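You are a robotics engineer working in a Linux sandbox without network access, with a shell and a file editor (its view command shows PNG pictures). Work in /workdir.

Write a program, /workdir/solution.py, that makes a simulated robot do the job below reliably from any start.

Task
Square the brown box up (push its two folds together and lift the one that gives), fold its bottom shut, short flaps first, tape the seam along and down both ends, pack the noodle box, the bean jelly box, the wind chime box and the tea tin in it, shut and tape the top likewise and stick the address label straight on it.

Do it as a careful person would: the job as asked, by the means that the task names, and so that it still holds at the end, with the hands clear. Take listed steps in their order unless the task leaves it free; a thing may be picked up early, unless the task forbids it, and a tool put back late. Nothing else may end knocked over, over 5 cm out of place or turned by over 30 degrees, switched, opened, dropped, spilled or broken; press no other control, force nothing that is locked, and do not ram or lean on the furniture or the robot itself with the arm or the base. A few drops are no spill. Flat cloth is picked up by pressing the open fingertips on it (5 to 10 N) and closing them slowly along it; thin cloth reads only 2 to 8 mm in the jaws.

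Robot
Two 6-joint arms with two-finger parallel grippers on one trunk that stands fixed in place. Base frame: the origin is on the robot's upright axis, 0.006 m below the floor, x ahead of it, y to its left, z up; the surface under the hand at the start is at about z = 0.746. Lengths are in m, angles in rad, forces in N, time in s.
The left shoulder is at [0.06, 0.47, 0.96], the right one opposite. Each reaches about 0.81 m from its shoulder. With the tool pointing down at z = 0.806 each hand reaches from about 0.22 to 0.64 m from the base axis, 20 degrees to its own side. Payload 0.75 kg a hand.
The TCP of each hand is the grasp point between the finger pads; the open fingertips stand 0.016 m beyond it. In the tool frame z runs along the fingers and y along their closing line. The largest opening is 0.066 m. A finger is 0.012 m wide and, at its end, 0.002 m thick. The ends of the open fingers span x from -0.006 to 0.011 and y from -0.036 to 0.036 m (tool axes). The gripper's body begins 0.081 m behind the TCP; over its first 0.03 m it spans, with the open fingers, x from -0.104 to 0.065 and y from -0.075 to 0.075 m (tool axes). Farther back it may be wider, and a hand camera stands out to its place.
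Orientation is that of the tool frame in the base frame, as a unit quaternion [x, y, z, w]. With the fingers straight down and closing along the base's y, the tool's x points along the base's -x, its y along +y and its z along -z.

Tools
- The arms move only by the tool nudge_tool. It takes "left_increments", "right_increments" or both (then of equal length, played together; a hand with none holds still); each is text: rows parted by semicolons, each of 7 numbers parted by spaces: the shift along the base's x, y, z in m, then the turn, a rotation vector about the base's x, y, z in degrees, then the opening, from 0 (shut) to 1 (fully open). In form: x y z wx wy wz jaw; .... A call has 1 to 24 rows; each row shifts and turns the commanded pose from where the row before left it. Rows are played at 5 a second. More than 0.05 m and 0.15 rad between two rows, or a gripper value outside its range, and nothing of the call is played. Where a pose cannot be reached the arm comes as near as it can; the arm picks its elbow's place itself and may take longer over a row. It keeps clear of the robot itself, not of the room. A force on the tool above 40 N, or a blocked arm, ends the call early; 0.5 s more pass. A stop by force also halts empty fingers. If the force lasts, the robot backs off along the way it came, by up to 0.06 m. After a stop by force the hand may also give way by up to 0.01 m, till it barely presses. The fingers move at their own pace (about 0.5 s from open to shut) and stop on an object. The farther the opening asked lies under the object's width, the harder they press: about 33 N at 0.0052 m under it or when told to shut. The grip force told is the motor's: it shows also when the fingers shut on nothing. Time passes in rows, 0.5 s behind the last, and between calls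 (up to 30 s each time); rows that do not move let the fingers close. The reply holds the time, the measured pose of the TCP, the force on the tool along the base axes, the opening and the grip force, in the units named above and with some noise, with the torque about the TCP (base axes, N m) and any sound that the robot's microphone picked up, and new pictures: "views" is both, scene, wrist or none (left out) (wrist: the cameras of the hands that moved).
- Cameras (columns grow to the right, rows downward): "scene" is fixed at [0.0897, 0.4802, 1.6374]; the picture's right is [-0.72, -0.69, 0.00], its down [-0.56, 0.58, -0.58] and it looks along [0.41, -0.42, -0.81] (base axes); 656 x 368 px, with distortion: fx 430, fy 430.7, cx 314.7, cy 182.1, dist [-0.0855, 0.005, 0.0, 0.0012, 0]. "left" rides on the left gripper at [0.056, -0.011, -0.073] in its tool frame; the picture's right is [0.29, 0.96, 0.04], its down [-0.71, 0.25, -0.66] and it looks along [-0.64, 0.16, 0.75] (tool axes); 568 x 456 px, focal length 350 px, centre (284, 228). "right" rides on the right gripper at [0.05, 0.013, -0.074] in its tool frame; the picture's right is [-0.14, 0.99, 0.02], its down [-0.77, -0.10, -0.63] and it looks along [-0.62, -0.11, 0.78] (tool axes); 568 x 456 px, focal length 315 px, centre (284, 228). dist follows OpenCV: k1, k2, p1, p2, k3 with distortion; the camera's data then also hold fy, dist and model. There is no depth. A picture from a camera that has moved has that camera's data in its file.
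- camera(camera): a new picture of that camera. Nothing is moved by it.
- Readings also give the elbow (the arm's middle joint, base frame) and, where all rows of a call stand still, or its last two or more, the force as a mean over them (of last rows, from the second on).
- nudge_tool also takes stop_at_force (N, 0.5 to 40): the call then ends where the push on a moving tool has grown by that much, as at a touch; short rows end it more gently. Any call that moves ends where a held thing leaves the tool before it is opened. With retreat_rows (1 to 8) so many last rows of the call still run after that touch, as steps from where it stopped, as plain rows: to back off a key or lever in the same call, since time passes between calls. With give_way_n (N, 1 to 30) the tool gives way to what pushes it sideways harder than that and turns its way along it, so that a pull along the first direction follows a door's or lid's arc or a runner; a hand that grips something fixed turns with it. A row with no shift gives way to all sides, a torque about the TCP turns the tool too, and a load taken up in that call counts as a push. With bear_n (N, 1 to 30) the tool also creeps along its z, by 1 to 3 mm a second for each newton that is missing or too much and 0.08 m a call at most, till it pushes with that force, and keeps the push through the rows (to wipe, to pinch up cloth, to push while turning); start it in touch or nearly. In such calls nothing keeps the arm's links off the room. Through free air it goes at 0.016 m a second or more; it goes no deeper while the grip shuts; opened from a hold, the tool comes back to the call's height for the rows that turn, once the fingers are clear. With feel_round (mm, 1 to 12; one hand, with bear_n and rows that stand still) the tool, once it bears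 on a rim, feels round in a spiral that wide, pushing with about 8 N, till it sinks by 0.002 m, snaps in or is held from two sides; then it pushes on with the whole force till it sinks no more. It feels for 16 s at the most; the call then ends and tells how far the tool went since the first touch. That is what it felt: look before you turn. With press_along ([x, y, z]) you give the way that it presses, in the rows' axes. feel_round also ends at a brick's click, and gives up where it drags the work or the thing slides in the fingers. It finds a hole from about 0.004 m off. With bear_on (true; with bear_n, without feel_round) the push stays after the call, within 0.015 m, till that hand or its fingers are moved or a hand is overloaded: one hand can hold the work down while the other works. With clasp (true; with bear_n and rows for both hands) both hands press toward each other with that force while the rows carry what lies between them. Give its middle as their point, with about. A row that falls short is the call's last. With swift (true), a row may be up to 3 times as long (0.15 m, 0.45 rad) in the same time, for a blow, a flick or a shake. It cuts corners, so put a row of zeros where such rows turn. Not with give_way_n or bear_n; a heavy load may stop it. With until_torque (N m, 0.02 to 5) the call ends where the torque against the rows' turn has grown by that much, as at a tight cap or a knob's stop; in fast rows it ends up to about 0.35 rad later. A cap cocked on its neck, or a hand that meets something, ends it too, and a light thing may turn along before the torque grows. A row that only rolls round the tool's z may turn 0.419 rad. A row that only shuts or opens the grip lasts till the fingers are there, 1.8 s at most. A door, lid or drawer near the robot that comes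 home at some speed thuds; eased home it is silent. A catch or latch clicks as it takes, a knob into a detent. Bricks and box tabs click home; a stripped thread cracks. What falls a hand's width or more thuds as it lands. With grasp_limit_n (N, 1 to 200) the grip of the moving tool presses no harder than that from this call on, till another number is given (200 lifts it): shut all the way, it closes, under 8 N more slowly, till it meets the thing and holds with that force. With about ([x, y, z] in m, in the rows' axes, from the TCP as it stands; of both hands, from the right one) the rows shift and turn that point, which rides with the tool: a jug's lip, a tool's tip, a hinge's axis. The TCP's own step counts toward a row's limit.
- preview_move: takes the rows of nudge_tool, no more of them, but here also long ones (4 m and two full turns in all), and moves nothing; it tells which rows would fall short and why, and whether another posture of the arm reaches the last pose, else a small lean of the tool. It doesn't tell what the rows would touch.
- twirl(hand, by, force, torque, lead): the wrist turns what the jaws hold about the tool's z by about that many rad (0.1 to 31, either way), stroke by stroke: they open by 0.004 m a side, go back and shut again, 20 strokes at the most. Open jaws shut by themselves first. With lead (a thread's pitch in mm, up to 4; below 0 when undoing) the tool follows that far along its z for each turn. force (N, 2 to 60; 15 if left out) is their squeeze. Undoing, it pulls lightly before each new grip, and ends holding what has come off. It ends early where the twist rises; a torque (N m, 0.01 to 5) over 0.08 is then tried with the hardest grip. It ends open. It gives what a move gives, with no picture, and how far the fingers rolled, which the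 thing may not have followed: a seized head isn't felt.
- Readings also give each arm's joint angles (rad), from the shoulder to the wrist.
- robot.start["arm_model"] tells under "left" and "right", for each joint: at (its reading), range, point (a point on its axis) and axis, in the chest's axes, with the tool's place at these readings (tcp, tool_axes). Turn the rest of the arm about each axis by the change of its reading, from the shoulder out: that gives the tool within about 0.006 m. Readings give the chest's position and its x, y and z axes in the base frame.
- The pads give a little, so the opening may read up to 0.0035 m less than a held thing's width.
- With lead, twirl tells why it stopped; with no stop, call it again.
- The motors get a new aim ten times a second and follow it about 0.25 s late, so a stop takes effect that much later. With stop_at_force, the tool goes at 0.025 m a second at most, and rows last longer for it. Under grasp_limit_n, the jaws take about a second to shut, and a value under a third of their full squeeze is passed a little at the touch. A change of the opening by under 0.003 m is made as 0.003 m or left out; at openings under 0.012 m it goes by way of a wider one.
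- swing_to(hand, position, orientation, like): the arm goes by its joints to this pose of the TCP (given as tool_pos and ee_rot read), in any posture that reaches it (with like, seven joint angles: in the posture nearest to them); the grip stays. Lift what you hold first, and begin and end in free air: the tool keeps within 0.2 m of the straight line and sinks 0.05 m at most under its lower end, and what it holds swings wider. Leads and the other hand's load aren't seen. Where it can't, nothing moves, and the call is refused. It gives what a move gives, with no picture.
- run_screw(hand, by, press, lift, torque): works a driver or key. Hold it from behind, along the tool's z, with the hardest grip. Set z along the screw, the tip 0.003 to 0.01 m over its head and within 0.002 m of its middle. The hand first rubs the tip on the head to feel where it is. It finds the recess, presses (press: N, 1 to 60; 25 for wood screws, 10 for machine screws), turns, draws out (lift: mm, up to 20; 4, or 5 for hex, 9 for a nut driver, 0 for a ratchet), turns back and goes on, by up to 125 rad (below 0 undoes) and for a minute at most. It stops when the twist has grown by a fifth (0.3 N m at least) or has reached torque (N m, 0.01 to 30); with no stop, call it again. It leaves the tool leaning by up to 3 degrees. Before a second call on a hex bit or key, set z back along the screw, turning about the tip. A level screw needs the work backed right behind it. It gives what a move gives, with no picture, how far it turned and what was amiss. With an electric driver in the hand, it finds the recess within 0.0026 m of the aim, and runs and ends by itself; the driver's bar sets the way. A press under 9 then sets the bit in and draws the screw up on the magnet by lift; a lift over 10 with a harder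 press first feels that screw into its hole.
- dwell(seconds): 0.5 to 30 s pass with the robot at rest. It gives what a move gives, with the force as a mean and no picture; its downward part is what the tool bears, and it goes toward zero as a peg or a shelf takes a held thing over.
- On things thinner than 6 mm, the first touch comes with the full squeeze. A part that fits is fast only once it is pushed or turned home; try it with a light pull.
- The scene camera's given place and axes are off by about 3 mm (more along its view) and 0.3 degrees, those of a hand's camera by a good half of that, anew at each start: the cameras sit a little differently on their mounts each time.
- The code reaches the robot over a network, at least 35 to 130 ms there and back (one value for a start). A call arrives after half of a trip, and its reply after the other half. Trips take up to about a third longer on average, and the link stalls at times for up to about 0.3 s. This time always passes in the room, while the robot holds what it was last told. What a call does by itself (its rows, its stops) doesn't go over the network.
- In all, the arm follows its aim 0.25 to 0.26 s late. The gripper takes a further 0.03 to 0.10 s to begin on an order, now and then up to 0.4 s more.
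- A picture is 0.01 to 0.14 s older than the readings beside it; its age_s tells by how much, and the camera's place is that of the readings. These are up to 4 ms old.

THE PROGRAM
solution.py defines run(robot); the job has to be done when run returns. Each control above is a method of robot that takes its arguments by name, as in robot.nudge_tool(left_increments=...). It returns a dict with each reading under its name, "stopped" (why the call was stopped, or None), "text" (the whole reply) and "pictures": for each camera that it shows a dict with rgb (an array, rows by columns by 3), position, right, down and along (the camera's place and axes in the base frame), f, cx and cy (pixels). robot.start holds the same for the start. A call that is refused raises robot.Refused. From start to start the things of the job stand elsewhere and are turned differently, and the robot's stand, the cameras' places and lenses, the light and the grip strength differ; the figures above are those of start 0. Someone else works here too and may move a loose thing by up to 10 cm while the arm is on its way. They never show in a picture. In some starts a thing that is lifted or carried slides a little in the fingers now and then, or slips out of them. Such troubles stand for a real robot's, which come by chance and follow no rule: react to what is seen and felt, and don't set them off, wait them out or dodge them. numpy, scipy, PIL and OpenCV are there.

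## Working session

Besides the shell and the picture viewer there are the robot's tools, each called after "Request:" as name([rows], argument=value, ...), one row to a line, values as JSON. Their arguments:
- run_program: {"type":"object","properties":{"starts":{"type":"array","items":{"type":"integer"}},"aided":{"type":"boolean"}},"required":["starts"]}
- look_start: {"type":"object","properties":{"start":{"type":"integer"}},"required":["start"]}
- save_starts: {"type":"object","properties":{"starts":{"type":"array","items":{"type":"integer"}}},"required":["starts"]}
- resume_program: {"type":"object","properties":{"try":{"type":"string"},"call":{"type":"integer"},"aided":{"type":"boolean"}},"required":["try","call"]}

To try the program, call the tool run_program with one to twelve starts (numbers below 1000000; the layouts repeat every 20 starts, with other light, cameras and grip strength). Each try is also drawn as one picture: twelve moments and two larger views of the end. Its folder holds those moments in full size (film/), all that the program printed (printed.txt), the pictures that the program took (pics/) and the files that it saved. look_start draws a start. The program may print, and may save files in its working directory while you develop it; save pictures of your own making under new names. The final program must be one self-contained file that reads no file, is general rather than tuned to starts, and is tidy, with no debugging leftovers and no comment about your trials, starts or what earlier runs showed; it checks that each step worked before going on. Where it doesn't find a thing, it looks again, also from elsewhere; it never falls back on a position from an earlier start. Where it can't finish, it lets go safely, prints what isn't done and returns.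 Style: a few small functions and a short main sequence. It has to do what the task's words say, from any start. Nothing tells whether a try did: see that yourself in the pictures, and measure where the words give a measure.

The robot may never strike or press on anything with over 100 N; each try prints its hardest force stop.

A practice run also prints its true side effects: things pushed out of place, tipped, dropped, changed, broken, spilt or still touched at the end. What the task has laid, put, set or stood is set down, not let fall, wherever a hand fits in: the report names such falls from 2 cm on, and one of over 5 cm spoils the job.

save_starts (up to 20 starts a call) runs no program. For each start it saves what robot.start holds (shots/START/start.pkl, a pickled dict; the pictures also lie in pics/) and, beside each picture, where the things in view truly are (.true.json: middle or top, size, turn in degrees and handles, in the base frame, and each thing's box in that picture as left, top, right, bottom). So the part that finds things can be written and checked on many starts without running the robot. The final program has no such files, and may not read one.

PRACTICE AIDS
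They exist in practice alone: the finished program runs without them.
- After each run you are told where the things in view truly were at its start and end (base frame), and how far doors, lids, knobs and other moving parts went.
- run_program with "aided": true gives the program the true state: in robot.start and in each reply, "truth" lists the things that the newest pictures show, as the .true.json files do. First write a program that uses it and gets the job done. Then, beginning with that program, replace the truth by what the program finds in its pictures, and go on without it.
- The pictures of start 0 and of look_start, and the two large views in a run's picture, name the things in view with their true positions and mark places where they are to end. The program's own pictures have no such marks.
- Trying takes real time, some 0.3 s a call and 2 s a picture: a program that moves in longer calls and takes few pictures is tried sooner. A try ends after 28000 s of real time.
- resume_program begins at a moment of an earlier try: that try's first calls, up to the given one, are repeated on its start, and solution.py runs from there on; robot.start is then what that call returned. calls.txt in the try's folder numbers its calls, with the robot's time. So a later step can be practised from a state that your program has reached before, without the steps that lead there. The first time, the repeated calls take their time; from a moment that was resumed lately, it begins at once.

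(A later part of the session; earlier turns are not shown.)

```bash
cd /workdir && wc -l src/*.py dev/*.py && cat src/a_geom.py src/b_arm.py
```

```text
   164 src/a_geom.py
   368 src/b_arm.py
   258 src/c_view.py
   134 src/d_things.py
   197 src/e_bench.py
   171 src/f_hands.py
   346 src/g_box.py
   145 src/h_tape.py
    43 src/i_label.py
    44 dev/data.py
    52 dev/dry.py
    33 dev/dry_more.py
     8 dev/ed.py
   101 dev/lab.py
    25 dev/layouts.py
     7 dev/main_runner.py
    13 dev/mont.py
    10 dev/peek.py
   111 dev/tr.py
  2230 total
"""Makes up a shipping box with two arms, packs it, tapes it shut and labels it.

Poses are 4 x 4 matrices in the robot's base frame. Lengths are in m, joint angles in rad and
all other angles in degrees.
"""
import itertools
import re
from collections import namedtuple
from functools import cached_property, lru_cache, partial

import cv2
import numpy as np
from scipy.optimize import least_squares
from scipy.sparse.csgraph import dijkstra
from scipy.spatial.transform import Rotation


class Trouble(Exception):
    """A step did not work."""


class OutOfReach(Trouble):
    """An arm fell short of a pose."""


class Blocked(Trouble):
    """An arm was stopped on its way."""


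class Missed(Trouble):
    """A thing was not where the hand went for it, or did not stay in the fingers."""


# ---------------------------------------------------------------- geometry

X, Y, Z = np.eye(3)
BASE = np.eye(4)
CUBE = np.array(list(itertools.product((-0.5, 0.5), repeat=3)))
DRUM = np.array([(np.cos(a) / 2, np.sin(a) / 2, z) for z in (-0.5, 0.5) for a in np.arange(24) * np.pi / 12])


def vec(*values):
    return np.array(values, float)


def norm(v):
    return float(np.linalg.norm(v))


def unit(v):
    return np.asarray(v, float) / norm(v)


def sin(degrees):
    return np.sin(np.radians(degrees))


def cos(degrees):
    return np.cos(np.radians(degrees))


def wrap(degrees, period=360):
    return (degrees + period / 2) % period - period / 2


def rot(rotation_vector):
    return cv2.Rodrigues(np.asarray(rotation_vector, float))[0]


def rotvec(T):
    return Rotation.from_matrix(T[:3, :3]).as_rotvec()


def pose(p, R=BASE[:3, :3]):
    T = np.eye(4)
    T[:3, :3], T[:3, 3] = R, p
    return T


def shift(*p):
    return pose(np.ravel(p))


def turn(axis, degrees):
    return pose(0, rot(axis * np.radians(degrees)))


def level(x, y, z, yaw):
    """The pose of a thing that lies level."""
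    return shift(x, y, z) @ turn(Z, yaw)


def yaw_of(T):
    return float(np.degrees(np.arctan2(T[1, 0], T[0, 0])))


def inv(T):
    return pose(-T[:3, :3].T @ T[:3, 3], T[:3, :3].T)


def apply(T, points):
    return np.asarray(points, float) @ T[:3, :3].T + T[:3, 3]


def pointing(p, z, y):
    """The pose at p with its z axis along z and its y axis as near to y as can be."""
    z = unit(z)
    x = unit(np.cross(y, z))
    return pose(p, np.column_stack([x, np.cross(z, x), z]))


def blend(A, B, t):
    return pose(A[:3, 3] * (1 - t) + B[:3, 3] * t, rot(rotvec(B @ inv(A)) * t) @ A[:3, :3])


def apart(A, B):
    """Distance and angle (rad) between two poses."""
    return vec(norm(A[:3, 3] - B[:3, 3]), np.arccos(np.clip((np.sum(A[:3, :3] * B[:3, :3]) - 1) / 2, -1, 1)))


class Block(namedtuple("Block", "T size shape", defaults=[CUBE])):
    """A cuboid or a cylinder, centred on its pose."""

    @property
    def corners(self):
        return apply(self.T, self.shape * self.size)

    @property
    def skin(self):
        return skin(self.corners) if len(self.shape) == len(CUBE) else self.corners

    def moved(self, T):
        return self._replace(T=T @ self.T)

    def gaps(self, points):
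        """How far outside each of the points lies."""
        local = np.abs((points - self.T[:3, 3]) @ self.T[:3, :3]).T
        if len(self.shape) > len(CUBE):
            local[0], local[1] = np.hypot(local[0], local[1]), 0
        x, y, z = local - self.size[:, None] / 2
        return (np.sqrt(np.maximum(x, 0) ** 2 + np.maximum(y, 0) ** 2 + np.maximum(z, 0) ** 2)
                + np.minimum(np.maximum(np.maximum(x, y), z), 0))


def span(T, low, high, shape=CUBE):
    """The block between two opposite corners that are given in the frame T."""
    return Block(T @ shift(np.add(low, high) / 2), np.abs(np.subtract(high, low)), shape)


def skin(corners, spacing=0.012):
    """Points all over the faces of a body with eight corners."""
    counts = [int(norm(corners[k] - corners[0]) / spacing) + 2 for k in (4, 2, 1)]
    grid = np.array(list(itertools.product(*(np.linspace(-1, 1, n) for n in counts))))
    grid = grid[np.abs(grid).max(1) > 0.999]
    return np.prod(0.5 + grid[:, None] * CUBE, axis=2) @ corners


def clearance(points, blocks, enough=0.03):
    """The least gap between the points and the blocks; a gap over `enough` counts as that."""
    middle = points.mean(0, keepdims=True)
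    reach = np.sqrt(np.square(points - middle).sum(1).max()) + enough
    return min([enough] + [block.gaps(points).min() for block in blocks if block.gaps(middle) < reach])


# ---------------------------------------------------------------- arms

UPPER_ARM, FOREARM, HAND, CRANK = 0.3059, 0.300, 0.200, 0.1965
JOINT_LOW = vec(-1.0, -1.78, 0.06, -3.0, -1.8, -3.0)
JOINT_HIGH = vec(2.0, 1.19, 3.05, 3.0, 2.15, 3.0)
FRICTION = vec(0.0026, 0.009, 0.007, 0.002, 0.004, 0.003)  # how far a joint trails its command
LOAD_FRICTION = vec(0, 0.44, 0, 0, 0, 0)  # and how much more, as a share of its sag
STIFFNESS = vec(110, 230, 700, 85, 140, 16)  # N m / rad
LEVER = vec(0.5, 0.5, 0.4, 0.2, 0.22, 0.12)  # about how far a joint moves the hand, m / rad
PARKED = vec(-0.1, -0.4, 1.8, 0, 1.6, 0)
OPEN = 0.066
TIP = shift(0.003, 0, 0.016)  # midway between the fingertips, in the tool frame

Plan = namedtuple("Plan", "cost q way opening choice")


def tip_at(T, p, z, y):
    """The tool pose with the fingertips at p, the fingers along z and closing along y, all in the frame T."""
    return T @ pointing(p, z, y) @ inv(TIP)


def finger_parts(opening):
    """The corners of the two fingers in the tool frame."""
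    sections = [((-0.002, 0.008), (0.0, 0.002), 0.016), ((-0.03, 0.03), (0.005, 0.031), -0.054),
                ((-0.03, 0.03), (0.0, 0.031), -0.072)]
    return [np.array([(xs[i], side * (opening / 2 + ys[j]), z) for i in (0, 1) for j in (0, 1) for xs, ys, z in ends])
            for side in (-1, 1) for ends in zip(sections, sections[1:])]


PALM = [span(BASE, low, high).corners for low, high in (
    ((-0.02, -0.075, -0.096), (0.02, 0.075, -0.072)), ((-0.035, -0.04, -0.2), (0.035, 0.04, -0.096)),
    ((0.02, -0.03, -0.11), (0.068, 0.03, -0.067)), ((-0.117, -0.027, -0.145), (-0.035, 0.027, -0.092)))]


@lru_cache(maxsize=None)
def hand_skin(opening):
    return np.vstack([skin(part, 0.011) for part in finger_parts(opening)] + [skin(part, 0.016) for part in PALM])


class Arm:
    """Kinematics and state of one arm. Joint angles are the true ones unless named otherwise."""

    def __init__(self, name, start):
        self.name = name
        self.sign = -1.0 if name == "left" else 1.0
        self.shoulder = np.add(start["chest position"], start["arm_model"][name]["point"][1])
        tool = pose(start[name + "_tool_pos"], Rotation.from_quat(start[name + "_ee_rot"]).as_matrix())
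        self.camera = inv(tool) @ camera_pose(start["pictures"][name])
        self.mount_error = BASE
        self.offset = np.zeros(6)  # true joint angles less their readings
        self.opening, self.busy = OPEN, False  # it is busy while it holds the box down
        self.carry()
        self.read(start)
        self.lose_track()

    def read(self, reply):
        self.reading = np.delete(reply[self.name + "_joint angles"], 2)
        self.width, self.squeeze = reply[self.name + "_gripper_width"], reply[self.name + "_grasp_force"]

    def lose_track(self):
        """Guess the commanded pose from the readings, till the next swing sets it anew."""
        self.lost = True
        self.trim = np.zeros(6)  # lasting difference between reading and command
        self.lead = np.zeros(6)  # how far the command runs ahead to overcome friction
        self.wanted = self.reading
        self.command = self.step_to(self.q)

    def carry(self, thing=None):
        """Note what the hand holds, given in the tool frame."""
        self.held, self.cargo, self.weight = (thing, thing.blocks(), thing.kind.weight) if thing else (None, [], 0.0)
        self.cargo_skin = [block.skin for block in self.cargo]

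    @property
    def q(self):
        return self.reading + self.offset

    @property
    def goal(self):
        return self.wanted + self.offset

    @property
    def at(self):
        """Where the tool is."""
        return self.fk(self.q)

    @property
    def aim(self):
        """Where the tool was last sent."""
        return self.fk(self.goal)

    def links(self, q):
        """Elbow, wrist and tool pose."""
        base = rot(Z * self.sign * q[0])
        elbow = self.shoulder + base @ vec(np.sin(q[1] + CRANK), 0, np.cos(q[1] + CRANK)) * UPPER_ARM
        fore = base @ rot(Y * (q[1] + q[2]))
        wrist = elbow + fore[:, 2] * FOREARM
        R = fore @ rot(Z * self.sign * q[3]) @ rot(Y * q[4]) @ rot(Z * self.sign * q[5])
        return elbow, wrist, pose(wrist + R[:, 2] * HAND, R)

    def fk(self, q):
        return self.links(q)[2]

    def postures(self, T):
        """All joint angles that put the tool at T."""
        w = T[:3, 3] - T[:3, 2] * HAND - self.shoulder
        d = norm(w)
        if not 0.19 < d < UPPER_ARM + FOREARM - 0.006:
            return []
        yaw, lean = np.arctan2(w[1], w[0]), np.arctan2(np.hypot(w[0], w[1]), w[2])
        upper = lean - np.arccos((UPPER_ARM ** 2 + d * d - FOREARM ** 2) / (2 * UPPER_ARM * d)) - CRANK
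        fore = lean + np.arccos((FOREARM ** 2 + d * d - UPPER_ARM ** 2) / (2 * FOREARM * d))
        M = (rot(Z * yaw) @ rot(Y * fore)).T @ T[:3, :3]
        both = [vec(self.sign * yaw, upper, fore - upper, self.sign * np.arctan2(k * M[1, 2], k * M[0, 2]),
                    k * np.arccos(np.clip(M[2, 2], -1, 1)), self.sign * np.arctan2(k * M[2, 1], -k * M[2, 0]))
                for k in (1, -1)]
        return [q for q in both if np.all((JOINT_LOW < q - self.offset) & (q - self.offset < JOINT_HIGH))]

    def ik(self, T, near):
        found = self.postures(T)
        if not found:
            raise Trouble(f"the {self.name} hand cannot reach {T[:3, 3].round(3)}")
        return min(found, key=lambda q: np.abs(q - near).sum())

    def strain(self, q):
        """How awkward a posture is: stretched, near a straight wrist, near a stop or with the elbow out. 1 is the most to use."""
        stretch = norm(self.links(q)[1] - self.shoulder) + 0.009 * self.weight
        to_stop = np.minimum(q - self.offset - JOINT_LOW, JOINT_HIGH - q + self.offset).min()
        elbow_out = -np.sin(q[1]) * np.sin(q[0]) * (self.sign < 0)
        return max((stretch - 0.5) / 0.075, (0.45 - abs(q[4] - self.offset[4])) / 0.25, (0.3 - to_stop) / 0.27, elbow_out / 0.2,
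                   -q[1] / 0.7, 0)

    def give(self, q, force, point):
        """How far the joints give under a force at a point of the tool frame."""
        elbow, wrist, T = self.links(q)
        across = rot(Z * self.sign * q[0]) @ Y
        axes = [Z * self.sign, across, across, unit(wrist - elbow) * self.sign,
                T[:3, :3] @ rot(-Z * self.sign * q[5]) @ Y, T[:3, 2] * self.sign]
        levers = apply(T, point) - [self.shoulder, self.shoulder, elbow, wrist, wrist, wrist]
        return np.sum(np.cross(levers, force) * axes, axis=1) / STIFFNESS

    def pressing(self, T, force, point=TIP[:3, 3]):
        """The pose to aim at so that the tool, held up at T, presses with that force."""
        return next((self.fk(q + self.give(q, force, point)) for q in self.postures(T)), T)

    def sag(self, q):
        """How far the joints give under the weight of the arm and its cargo."""
        elbow, wrist, T = self.links(q)
        out = rot(Z * self.sign * q[0]) @ X
        hand, fore = T[:3, 3] - wrist, unit(wrist - elbow)
        pitch_axis = T[:3, :3] @ rot(-Z * self.sign * q[5]) @ Y
        a, b, c = (elbow - self.shoulder) @ out, (wrist - elbow) @ out, hand @ out
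        own = vec(0, 0.065 * a + 0.012 * b + 0.016 * c + 0.0065, 0.008 * (b + c) + 0.0036,
                  -0.04 * self.sign * np.cross(fore, hand)[2], -0.017 * np.cross(pitch_axis, hand)[2], 0)
        return own + (self.give(q, -self.weight * Z, self.cargo[0].T[:3, 3]) if self.weight else 0)

    def step_to(self, q):
        """Make q the goal and return the command that brings the arm there."""
        sag = self.sag(q)
        friction = FRICTION + LOAD_FRICTION * sag
        self.lead = np.clip(self.lead + 4 * (q - self.goal), -friction, friction)
        self.wanted = q - self.offset
        return self.fk(self.wanted + self.lead - sag - self.trim)

    def hand_points(self, T, opening):
        """Points on the hand and its cargo."""
        return apply(T, np.vstack([hand_skin(round(opening, 3))] + self.cargo_skin))

    def limbs(self, q):
        """Upper arm and forearm as blocks."""
        elbow, wrist, _ = self.links(q)
        across = rot(Z * self.sign * q[0]) @ Y
        return [Block(pointing((a + b) / 2, b - a, across), vec(thick, 0.09, 0.35))
                for a, b, thick in ((self.shoulder, elbow, 0.13), (elbow, wrist, 0.07))]

    def blocks(self, q):
        """The whole arm as an obstacle."""
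        T = self.fk(q)
        hand = [span(T, part.min(0), part.max(0)) for part in finger_parts(self.opening) + PALM]
        return hand + self.limbs(q) + [block.moved(T) for block in self.cargo]

    def choose(self, way_of, blocks, touched=(), breaks=(), **ranges):
        """The best of the ways way_of(**choice), for all choices from the ranges; early values are preferred.

        A way is a list of tool poses, with free travel at its breaks; one of the ranges is the opening. Only the ends of the fingers may come
        near the touched blocks. A cost over 1 tells that the way is too tight or too far off.
        """
        best = Plan(np.inf, None, [self.aim], self.opening, None)
        for ranks in sorted(itertools.product(*(range(len(values)) for values in ranges.values())), key=sum):
            if 0.02 * sum(ranks) > best.cost:
                break
            choice = {name: values[k] for (name, values), k in zip(ranges.items(), ranks)}
            way, points = way_of(**choice), hand_skin(round(choice["opening"], 3))
            efforts = [self.effort(part) for part in np.split(np.array(way), breaks)]
            cost, q = max(effort for effort, _ in efforts) + 0.02 * sum(ranks), efforts[0][1]
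            tight = 0.0
            for T in way:
                if cost + tight < best.cost:
                    room = min(clearance(self.hand_points(T, choice["opening"]), blocks),
                               clearance(apply(T, points[points[:, 2] < -0.03]), touched))
                    tight = max(tight, max(1.2 - room / 0.012, 0) ** 2)
            if cost + tight < best.cost:
                best = Plan(cost + tight, q, way, choice["opening"], choice)
        return best

    def follow(self, way, q):
        """The postures along a way that is begun in the posture q."""
        return list(itertools.accumulate(way[1:], lambda near, T: self.ik(T, near), initial=q))

    def effort(self, way):
        """How hard it is on the arm to follow a way, and the posture to begin it in."""
        options = [(np.inf, None)]
        for q in self.postures(way[0]):
            try:
                path = self.follow(way, q)
            except Trouble:
                continue
            flips = any(np.abs(b - a)[3:].max() > 1.2 + 1.5 * apart(A, B)[1]
                        for a, b, A, B in zip(path, path[1:], way, way[1:]))
            if not flips:
                options.append((0.7 * max(map(self.strain, path)) ** 3 + 0.08 * norm((q - self.goal) * LEVER), q))
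        return min(options, key=lambda option: option[0])

    def exits(self, q):
        """Postures by which the hand may get from q out into free air."""
        T = self.fk(q)
        out = unit((T[:3, 3] - self.shoulder) * (1, 1, 0))
        steps = [up * (Z - out * up) + aside * np.cross(Z, out) - back * T[:3, 2]
                 for back, aside, up in itertools.product((0, 0.05), (0, 0.05, -0.05), (0, 0.06, 0.14, 0.24))]
        near = [self.ik(shift(step) @ T, q) for step in steps[1:] if self.postures(shift(step) @ T)]
        high = [vec(pan, *lift, *q[3:]) for pan in (q[0], 0.15, 0.5) for lift in ((-0.1, 1.6), (-0.1, 1.2))]
        return [k for k in near + high if self.strain(k) <= max(1, self.strain(q))]

    def route(self, q, blocks):
        """The shortest chain of joint moves from the present goal to q that keeps clear of the blocks."""
        def room(k):
            forearm = self.limbs(k)[1].corners
            return min(clearance(self.hand_points(self.fk(k), max(self.opening, self.width)), blocks),
                       clearance(np.vstack(np.linspace(forearm[::2], forearm[1::2], 8)), blocks) + 0.01)

        def free(k):
            return room(k) > min(0.02, *(gap - 0.003 + 0.06 * norm((k - end) * LEVER) for end, gap in ends))

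        @lru_cache(maxsize=None)
        def barred(a, b):
            between = np.linspace(nodes[a], nodes[b], int(lengths[a, b] / 0.014) + 2)
            return not all(map(free, np.random.default_rng(0).permutation(between)))

        ends = [(k, room(k)) for k in (self.goal, q)]
        nodes = np.array([self.goal, q, *filter(free, self.exits(self.goal) + self.exits(q))])
        lengths = np.linalg.norm((nodes - nodes[:, None]) * LEVER, axis=2) + 0.01
        while (onward := dijkstra(lengths, indices=1, return_predecessors=True)[1])[0] >= 0:
            chain = [0]
            while chain[-1] != 1 and not barred(chain[-1], onward[chain[-1]]):
                chain.append(onward[chain[-1]])
            if chain[-1] == 1:
                return nodes[chain]
            lengths[onward[chain[-1]], chain[-1]] = np.inf
        raise Trouble(f"there is no clear way for the {self.name} arm")


def row_text(A, B, opening):
    return " ".join(f"{v:.6f}" for v in (*(B - A)[:3, 3], *np.degrees(rotvec(B @ inv(A))), min(opening / OPEN, 1)))


class Motion:
    """Moves both arms."""

    def __init__(self, robot):
        self.robot, self.heard = robot, []
        self.left, self.right = self.arms = Arm("left", robot.start), Arm("right", robot.start)

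    def other(self, arm):
        return self.right if arm is self.left else self.left

    def call(self, control, arms=(), **arguments):
        """Use one of the robot's controls, which moves the given arms."""
        try:
            reply = getattr(self.robot, control)(**arguments)
        except self.robot.Refused as refusal:
            raise Trouble(f"the robot refused a move: {refusal}")
        for arm in self.arms:
            arm.read(reply)
        self.heard += re.findall(r"\w+", "".join(re.findall(r"heard:(.*)", reply["text"])))
        if reply["stopped"] or "out of reach" in reply["text"] and "grasp_limit_n" not in arguments:
            for arm in arms:
                arm.lose_track()
            kind = OutOfReach if "out of reach" in reply["text"] else Blocked
            raise kind(f"a move was cut short: {reply['stopped'] or 'out of reach'}")
        return reply

    def wait(self, seconds):
        self.call("dwell", seconds=seconds)

    def swing(self, arm, q):
        """Go to q through free air; this also makes the commanded pose known."""
        arm.command, arm.lost = arm.step_to(q), False
        self.call("swing_to", [arm], hand=arm.name, position=arm.command[:3, 3].tolist(),
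                  orientation=Rotation.from_matrix(arm.command[:3, :3]).as_quat().tolist(),
                  like=np.insert(q - arm.offset, 2, 0).tolist())

    def play(self, paths, **options):
        """Follow joint paths, one for each arm that moves; the shorter path waits at its end."""
        rows = {arm: [] for arm in paths}
        for k in range(max(map(len, paths.values()))):
            targets = {arm: arm.step_to(path[min(k, len(path) - 1)]) for arm, path in paths.items()}
            parts = max(int(max(apart(arm.command, T) / (0.048, 0.145))) + 1 for arm, T in targets.items())
            for arm, T in targets.items():
                way = [blend(arm.command, T, part / parts) for part in range(parts + 1)]
                rows[arm] += [row_text(A, B, arm.opening) for A, B in zip(way, way[1:])]
                arm.command = T
        count = len(next(iter(rows.values())))
        for chunk in np.array_split(np.arange(count), (count + 23) // 24):
            texts = {arm.name + "_increments": ";".join(rows[arm][k] for k in chunk) for arm in paths}
            self.call("nudge_tool", paths, **texts, **options)

    def move(self, ways, speed=0.1):
        """Go along straight lines through the given poses, the arms keeping in step."""
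        paths = {arm: [arm.goal] for arm in ways}
        for targets in zip(*ways.values()):
            legs = {arm: (arm.fk(paths[arm][-1]), T) for arm, T in zip(ways, targets)}
            parts = max(int(max(apart(*leg) / (speed / 5, min(speed * 1.4, 0.13)))) + 1 for leg in legs.values())
            for (arm, leg), k in itertools.product(legs.items(), range(parts)):
                paths[arm].append(arm.ik(blend(*leg, (k + 1) / parts), paths[arm][-1]))
                if np.abs(paths[arm][-1] - paths[arm][-2]).max() > 0.7:
                    raise Trouble(f"the {arm.name} wrist would flip")
        self.play({arm: path[1:] for arm, path in paths.items()})

    def go(self, arm, *way, speed=0.1):
        self.move({arm: way}, speed)

    def travel(self, arm, q, blocks):
        """Go to the posture q by a clear route."""
        blocks = blocks + self.other(arm).blocks(self.other(arm).q)
        arm.trim = arm.trim / 2
        for last_try in (False, False, True):
            chain = arm.route(q, blocks)
            pace = np.maximum(LEVER / (0.025 if arm.cargo else 0.045), 1 / 0.16)
            path = [k for a, b in zip(chain, chain[1:]) for k in np.linspace(a, b, int(norm((b - a) * pace)) + 2)[1:]]
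            try:
                if arm.lost:
                    self.swing(arm, path[0])
                return self.play({arm: path})
            except Blocked:
                reached = np.argmin([norm((k - arm.q) * LEVER) for k in path])
                self.swing(arm, path[max(reached - 2, 0)])
                raise
            except OutOfReach:
                if last_try:
                    raise

    def settle(self, *arms):
        """In free air, take out what is left between goal and reading."""
        for _ in range(3):
            off = [arm for arm in arms if max(apart(arm.at, arm.aim) / (0.0025, 0.02)) > 1]
            if not off:
                return
            for arm in off:
                error = arm.q - arm.goal
                arm.trim = np.clip(arm.trim + 0.6 * error, -0.04, 0.04)
                arm.lead = arm.lead - 4 * error
            self.play({arm: [arm.goal] for arm in off})

    def grip(self, arms, opening, force=200):
        for arm in arms:
            arm.opening = opening
        self.play({arm: [arm.goal] * 2 for arm in arms}, grasp_limit_n=force)
```

```bash
cd /workdir && cat src/h_tape.py src/i_label.py
```

```text
# ---------------------------------------------------------------- taping

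DOWN_ENDS = 0.056  # how far the roller goes down each end
CANT = 0.06  # of the roller on the ends, which keeps the gun's side plate off the card


def way_to_lift(bench, gun):
    """The way down to the gun's handle and up again. Held flat, the gun would sag in the fingers, so its nose trails on the table."""
    def way_of(opening, spin, pitch):
        way = []
        for tilt in (0, 12, 24, 36, 48):
            move = nose @ turn(np.cross(Z, outward), tilt) @ inv(nose)
            lowest = min(block.corners[:, 2].min() for block in gun.moved(move).blocks())
            T = raised(move @ grasp(hold_on(gun, spin), pitch), gun.T[2, 3] - lowest)
            way.append(shift(-outward * max(norm(apply(T, -HAND * Z) - arm.shoulder) - 0.45, 0) * ramp(tilt, 0, 30)) @ T)
        return [raised(way[0], ABOVE)] + way + [raised(way[-1], 0.05)]

    arm, nose = bench.right, pose((gun.T @ ROLLER.T)[:3, 3])
    outward = unit((hold_on(gun, 0)[:3, 3] - arm.shoulder) * (1, 1, 0))
    return arm.choose(way_of, bench.loose(GUN), opening=[0.04], spin=GUN.spins, pitch=[0])


def held_out(q, bend):
    """A posture in which the hand points level and the gun cannot sag, with the wrist rolled as in q."""
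    return vec(0.3, -0.1, 1.6, -1.4, bend, q[5])


def take_gun(bench):
    arm, plan = bench.right, way_to_lift(bench, bench.find(GUN))
    take(bench, arm, GUN, plan)
    bench.go(arm, *plan.way[2:], speed=0.06)
    for bend in (1.6, -0.6):
        bench.travel(arm, held_out(arm.goal, bend), [])
    check_hold(bench, arm)
    return bench.things[GUN]


def put_gun(bench, gun):
    arm, plan = bench.right, way_to_lift(bench, gun)
    q = arm.follow(plan.way, plan.q)[-1]
    bench.reach(arm, plan._replace(q=held_out(q, -0.6), cost=0))
    for posture in (held_out(q, 1.6), q):
        bench.travel(arm, posture, [])
    bench.go(arm, *(raised(T, 0.008) for T in plan.way[:0:-1]), plan.way[1], speed=0.06)
    release(bench, arm, plan.way[1], plan.opening)
    bench.go(arm, plan.way[0])


def hold_beside_seam(bench):
    """Move the left hand from astride the seam to the edge of the box, where the gun can pass it."""
    def way_of(opening, bearing, lean):
        T = tip_at(box.T @ level(-0.01, 0.066, TOP + 0.002, bearing), (0, 0, 0), (-sin(lean), 0, -cos(lean)), -Y)
        return [raised(T, 0.025), T]

    arm, box = bench.left, bench.box
    lane = span(box.T, (-0.4, -0.2, 0), (0.2, 0.045, 0.4))
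    plan = arm.choose(way_of, [lane], opening=[0], bearing=(135, 125, 145, 115), lean=(42, 50, 58))
    bench.go(arm, raised(arm.at, 0.025), speed=0.06)
    arm.opening = plan.opening
    bench.travel(arm, plan.q, bench.carton())
    hold_down(bench, plan.way[1])


def rolling(arm, roller, force):
    """The pose of the hand that presses the gun's roller on at that pose. The handle then pries the jaws a little apart."""
    T = roller @ inv(arm.held.T @ ROLLER.T)
    grip = (T @ TIP)[:3, 3]
    torque = (np.cross(roller[:3, 3] - grip, force) + np.cross((T @ arm.cargo[0].T)[:3, 3] - grip, 0.8 * arm.weight * Z)) @ T[:3, 2]
    twists = np.arange(26)
    twist = np.interp(abs(torque), arm.squeeze * (0.025 + 0.022 * sin(twists)) / cos(twists) ** 2, twists) * np.sign(torque)
    return T @ TIP @ turn(Z, twist) @ inv(TIP)


def run_tape(bench):
    """Roll the tape up the far end, along the seam and down the near end, and part it there."""
    def on_box(x, z, side, lean, force, gap=0.0):
        outward = vec(cos(side), 0, sin(side))
        roller = box.T @ pointing(vec(x, 0, z) + (ROLLER.size[0] / 2 + gap) * outward, -Y - CANT * cos(side) * X, X) @ turn(Z, lean)
        push = -force * box.T[:3, :3] @ outward
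        T = rolling(arm, roller, push * (side < 135))
        return T, push, (inv(T) @ roller)[:3, 3]

    def roll(stages, speed=0.03):
        """Go through the stages, and lead on where the tape's drag keeps the roller from the last one."""
        (T, _, point), (before, _, start) = on_box(*stages[-1]), on_box(*stages[-2])
        ahead, lead = unit(apply(T, point) - apply(before, start)), 0.0
        for _ in range(3):
            bench.go(arm, *(shift(lead * ahead) @ arm.pressing(*on_box(*stage)) for stage in stages), speed=speed)
            lag = (apply(T, point) - apply(arm.at, point)) @ ahead
            if lag < 0.005:
                return
            lead, stages = lead + lag, stages[-1:]
        raise Trouble("the tape gun is stuck")

    def up(lean):
        return [[(END, TOP + 0.05, 0, lean, 0, 0.03), (END, low - 0.012, 0, lean, 0, 0.02), (END, low - 0.012, 0, lean, 0, 0.008)],
                [(END, z, 0, lean, 4.5) for z in np.linspace(low, TOP - 0.003, 3)],
                [(END, TOP, 0, lean, 0), (END, TOP + 0.017, 0, lean, 0)], [(x, TOP, 90, lean, 0, 0.005) for x in (END, END - 0.006)],
                [(END - 0.006, TOP, 90, lean, 6), (0.075, TOP, 90, -5, 8)]]

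    arm, box, low = bench.right, bench.box, TOP - DOWN_ENDS
    along = [[(0.03, TOP, 90, 8, 8), (-0.03, TOP, 90, 20, 8), (0.005 - END, TOP, 90, 50, 6)],
             [(0.002 - END, TOP, 90, 55, 1), (-END, TOP, 135, 58, 0, 0.003), (-END, TOP - 0.011, 180, 60, 0, 0.003)],
             [(-END, TOP - 0.012, 180, 60, 6), (-END, TOP - 0.03, 180, 58, 6), (-END, TOP - 0.05, 180, 55, 6)],
             [(-END, TOP - 0.05, 180, 50, 0), (-END, TOP - 0.04, 180, 42, 0, 0.02), (-END, TOP + 0.07, 180, 30, 0, 0.05)]]
    bench.grip([arm], 0, 24)
    plan = arm.choose(lambda opening, lean: [arm.pressing(*on_box(*stage)) for stage in sum(up(lean) + along, [])], bench.room(),
                      opening=[0], lean=(-35, -25, -15, -5))
    bench.reach(arm, plan)
    for k, stages in enumerate(up(plan.choice["lean"])):
        if k in (0, 3):
            check_hold(bench, arm)
        roll(stages)
    hold_beside_seam(bench)
    bench.grip([arm], 0)
    for stages in along:
        roll(stages)


def is_taped(bench):
    """Whether tape is seen all along the seam and well down both ends."""
    def share(views, points):
        grid = apply(box.T, [points + y * Y for y in (-0.048, 0.005, 0.048)])
        left, on, right = np.stack([sample(np.where(view.hidden(), np.nan, view.tint[1]), view.project(grid)) for view in views], 1)
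        print(np.fmax.reduce(on / np.fmin(left, right)).round(1))
        return np.mean(np.fmax.reduce(on / np.fmin(left, right)) > 1.45)

    box, shares, views = bench.find_box(), [], []
    for arm, side in zip(bench.arms, (-20, 55)):
        end = vec(arm.sign * END, 0, TOP)
        views.append(bench.look(arm, apply(box.T, end * 0.6), side, 40, 0.32))
        shares.append(share(views[-1:], np.linspace(end - 0.012 * Z, end - 0.04 * Z, 8)))
    return min(*shares, share(views, np.linspace((-0.105, 0, TOP), (0.105, 0, TOP), 22))) > 0.85


def tape_seam(bench):
    gun = take_gun(bench)
    run_tape(bench)
    bench.go(bench.left, raised(bench.left.at, 0.04))
    bench.left.busy = False
    put_gun(bench, gun)
    if not is_taped(bench):
        raise Trouble("the tape does not lie all along the seam")


# ---------------------------------------------------------------- the label

def on_label(sheet, y, z, pitch, spin):
    """The left hand at the near end of a label, with one finger over it and one under it."""
    return tip_at(sheet, (0, y, z), (0, cos(pitch), -sin(pitch)), spin * Z)


def take_label(bench):
    def way_of(opening, pitch, spin):
        sheet = bench.things[LABEL].T @ SHEET.T
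        return [on_label(sheet, y, z, pitch, spin) for y, z in ((-0.08, 0.075), (-0.075, 0.01), (-0.043, -0.002), (-0.06, 0.02), (-0.1, 0.11))]

    arm = bench.left
    bench.find(LABEL)
    plan = arm.choose(way_of, bench.room() + bench.carton() + bench.loose(LABEL), opening=[0.033], pitch=(25, 32, 40), spin=(1, -1))
    bench.reach(arm, plan)
    bench.go(arm, plan.way[1])
    bench.settle(arm)
    bench.go(arm, plan.way[2], speed=0.04)
    bench.grip([arm], 0)
    bench.go(arm, *plan.way[3:], speed=0.05)
    return plan.choice["spin"]


def stick_label(bench):
    """Lay the label's far end on the box and hold it there, draw the fingers off its near end and smooth it down."""
    def smoothing(y, z, force=0):
        return right.pressing(tip_at(sheet, (0, y, z), (-sin(35), 0, -cos(35)), -Y), -force * Z)

    left, right = bench.arms
    sheet = bench.box.T @ level(0, -0.041, TOP, -90)
    spin = take_label(bench)
    way = [on_label(sheet, y, z, 30, spin) for y, z in ((-0.05, 0.13), (-0.025, 0.07), (-0.027, 0.055), (-0.034, 0.04), (-0.039, 0.025))]
    bench.reach(left, left.choose(lambda opening: way, [], opening=[0]))
    bench.go(left, *way[1:], speed=0.04)
    bench.reach(right, right.choose(lambda opening: [smoothing(0.04, 0.05), smoothing(0.04, 0)], [], opening=[0]))
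    bench.go(right, smoothing(0.04, 0), smoothing(0.04, 0, 6), speed=0.04)
    bench.grip([left], 0.013)
    bench.go(left, *(on_label(sheet, y, z, 30, spin) for y, z in ((-0.05, 0.027), (-0.075, 0.03), (-0.14, 0.09))), speed=0.04)
    bench.go(right, smoothing(-0.047, 0, 6), smoothing(-0.047, 0.04), speed=0.05)
    bench.find_box()
```

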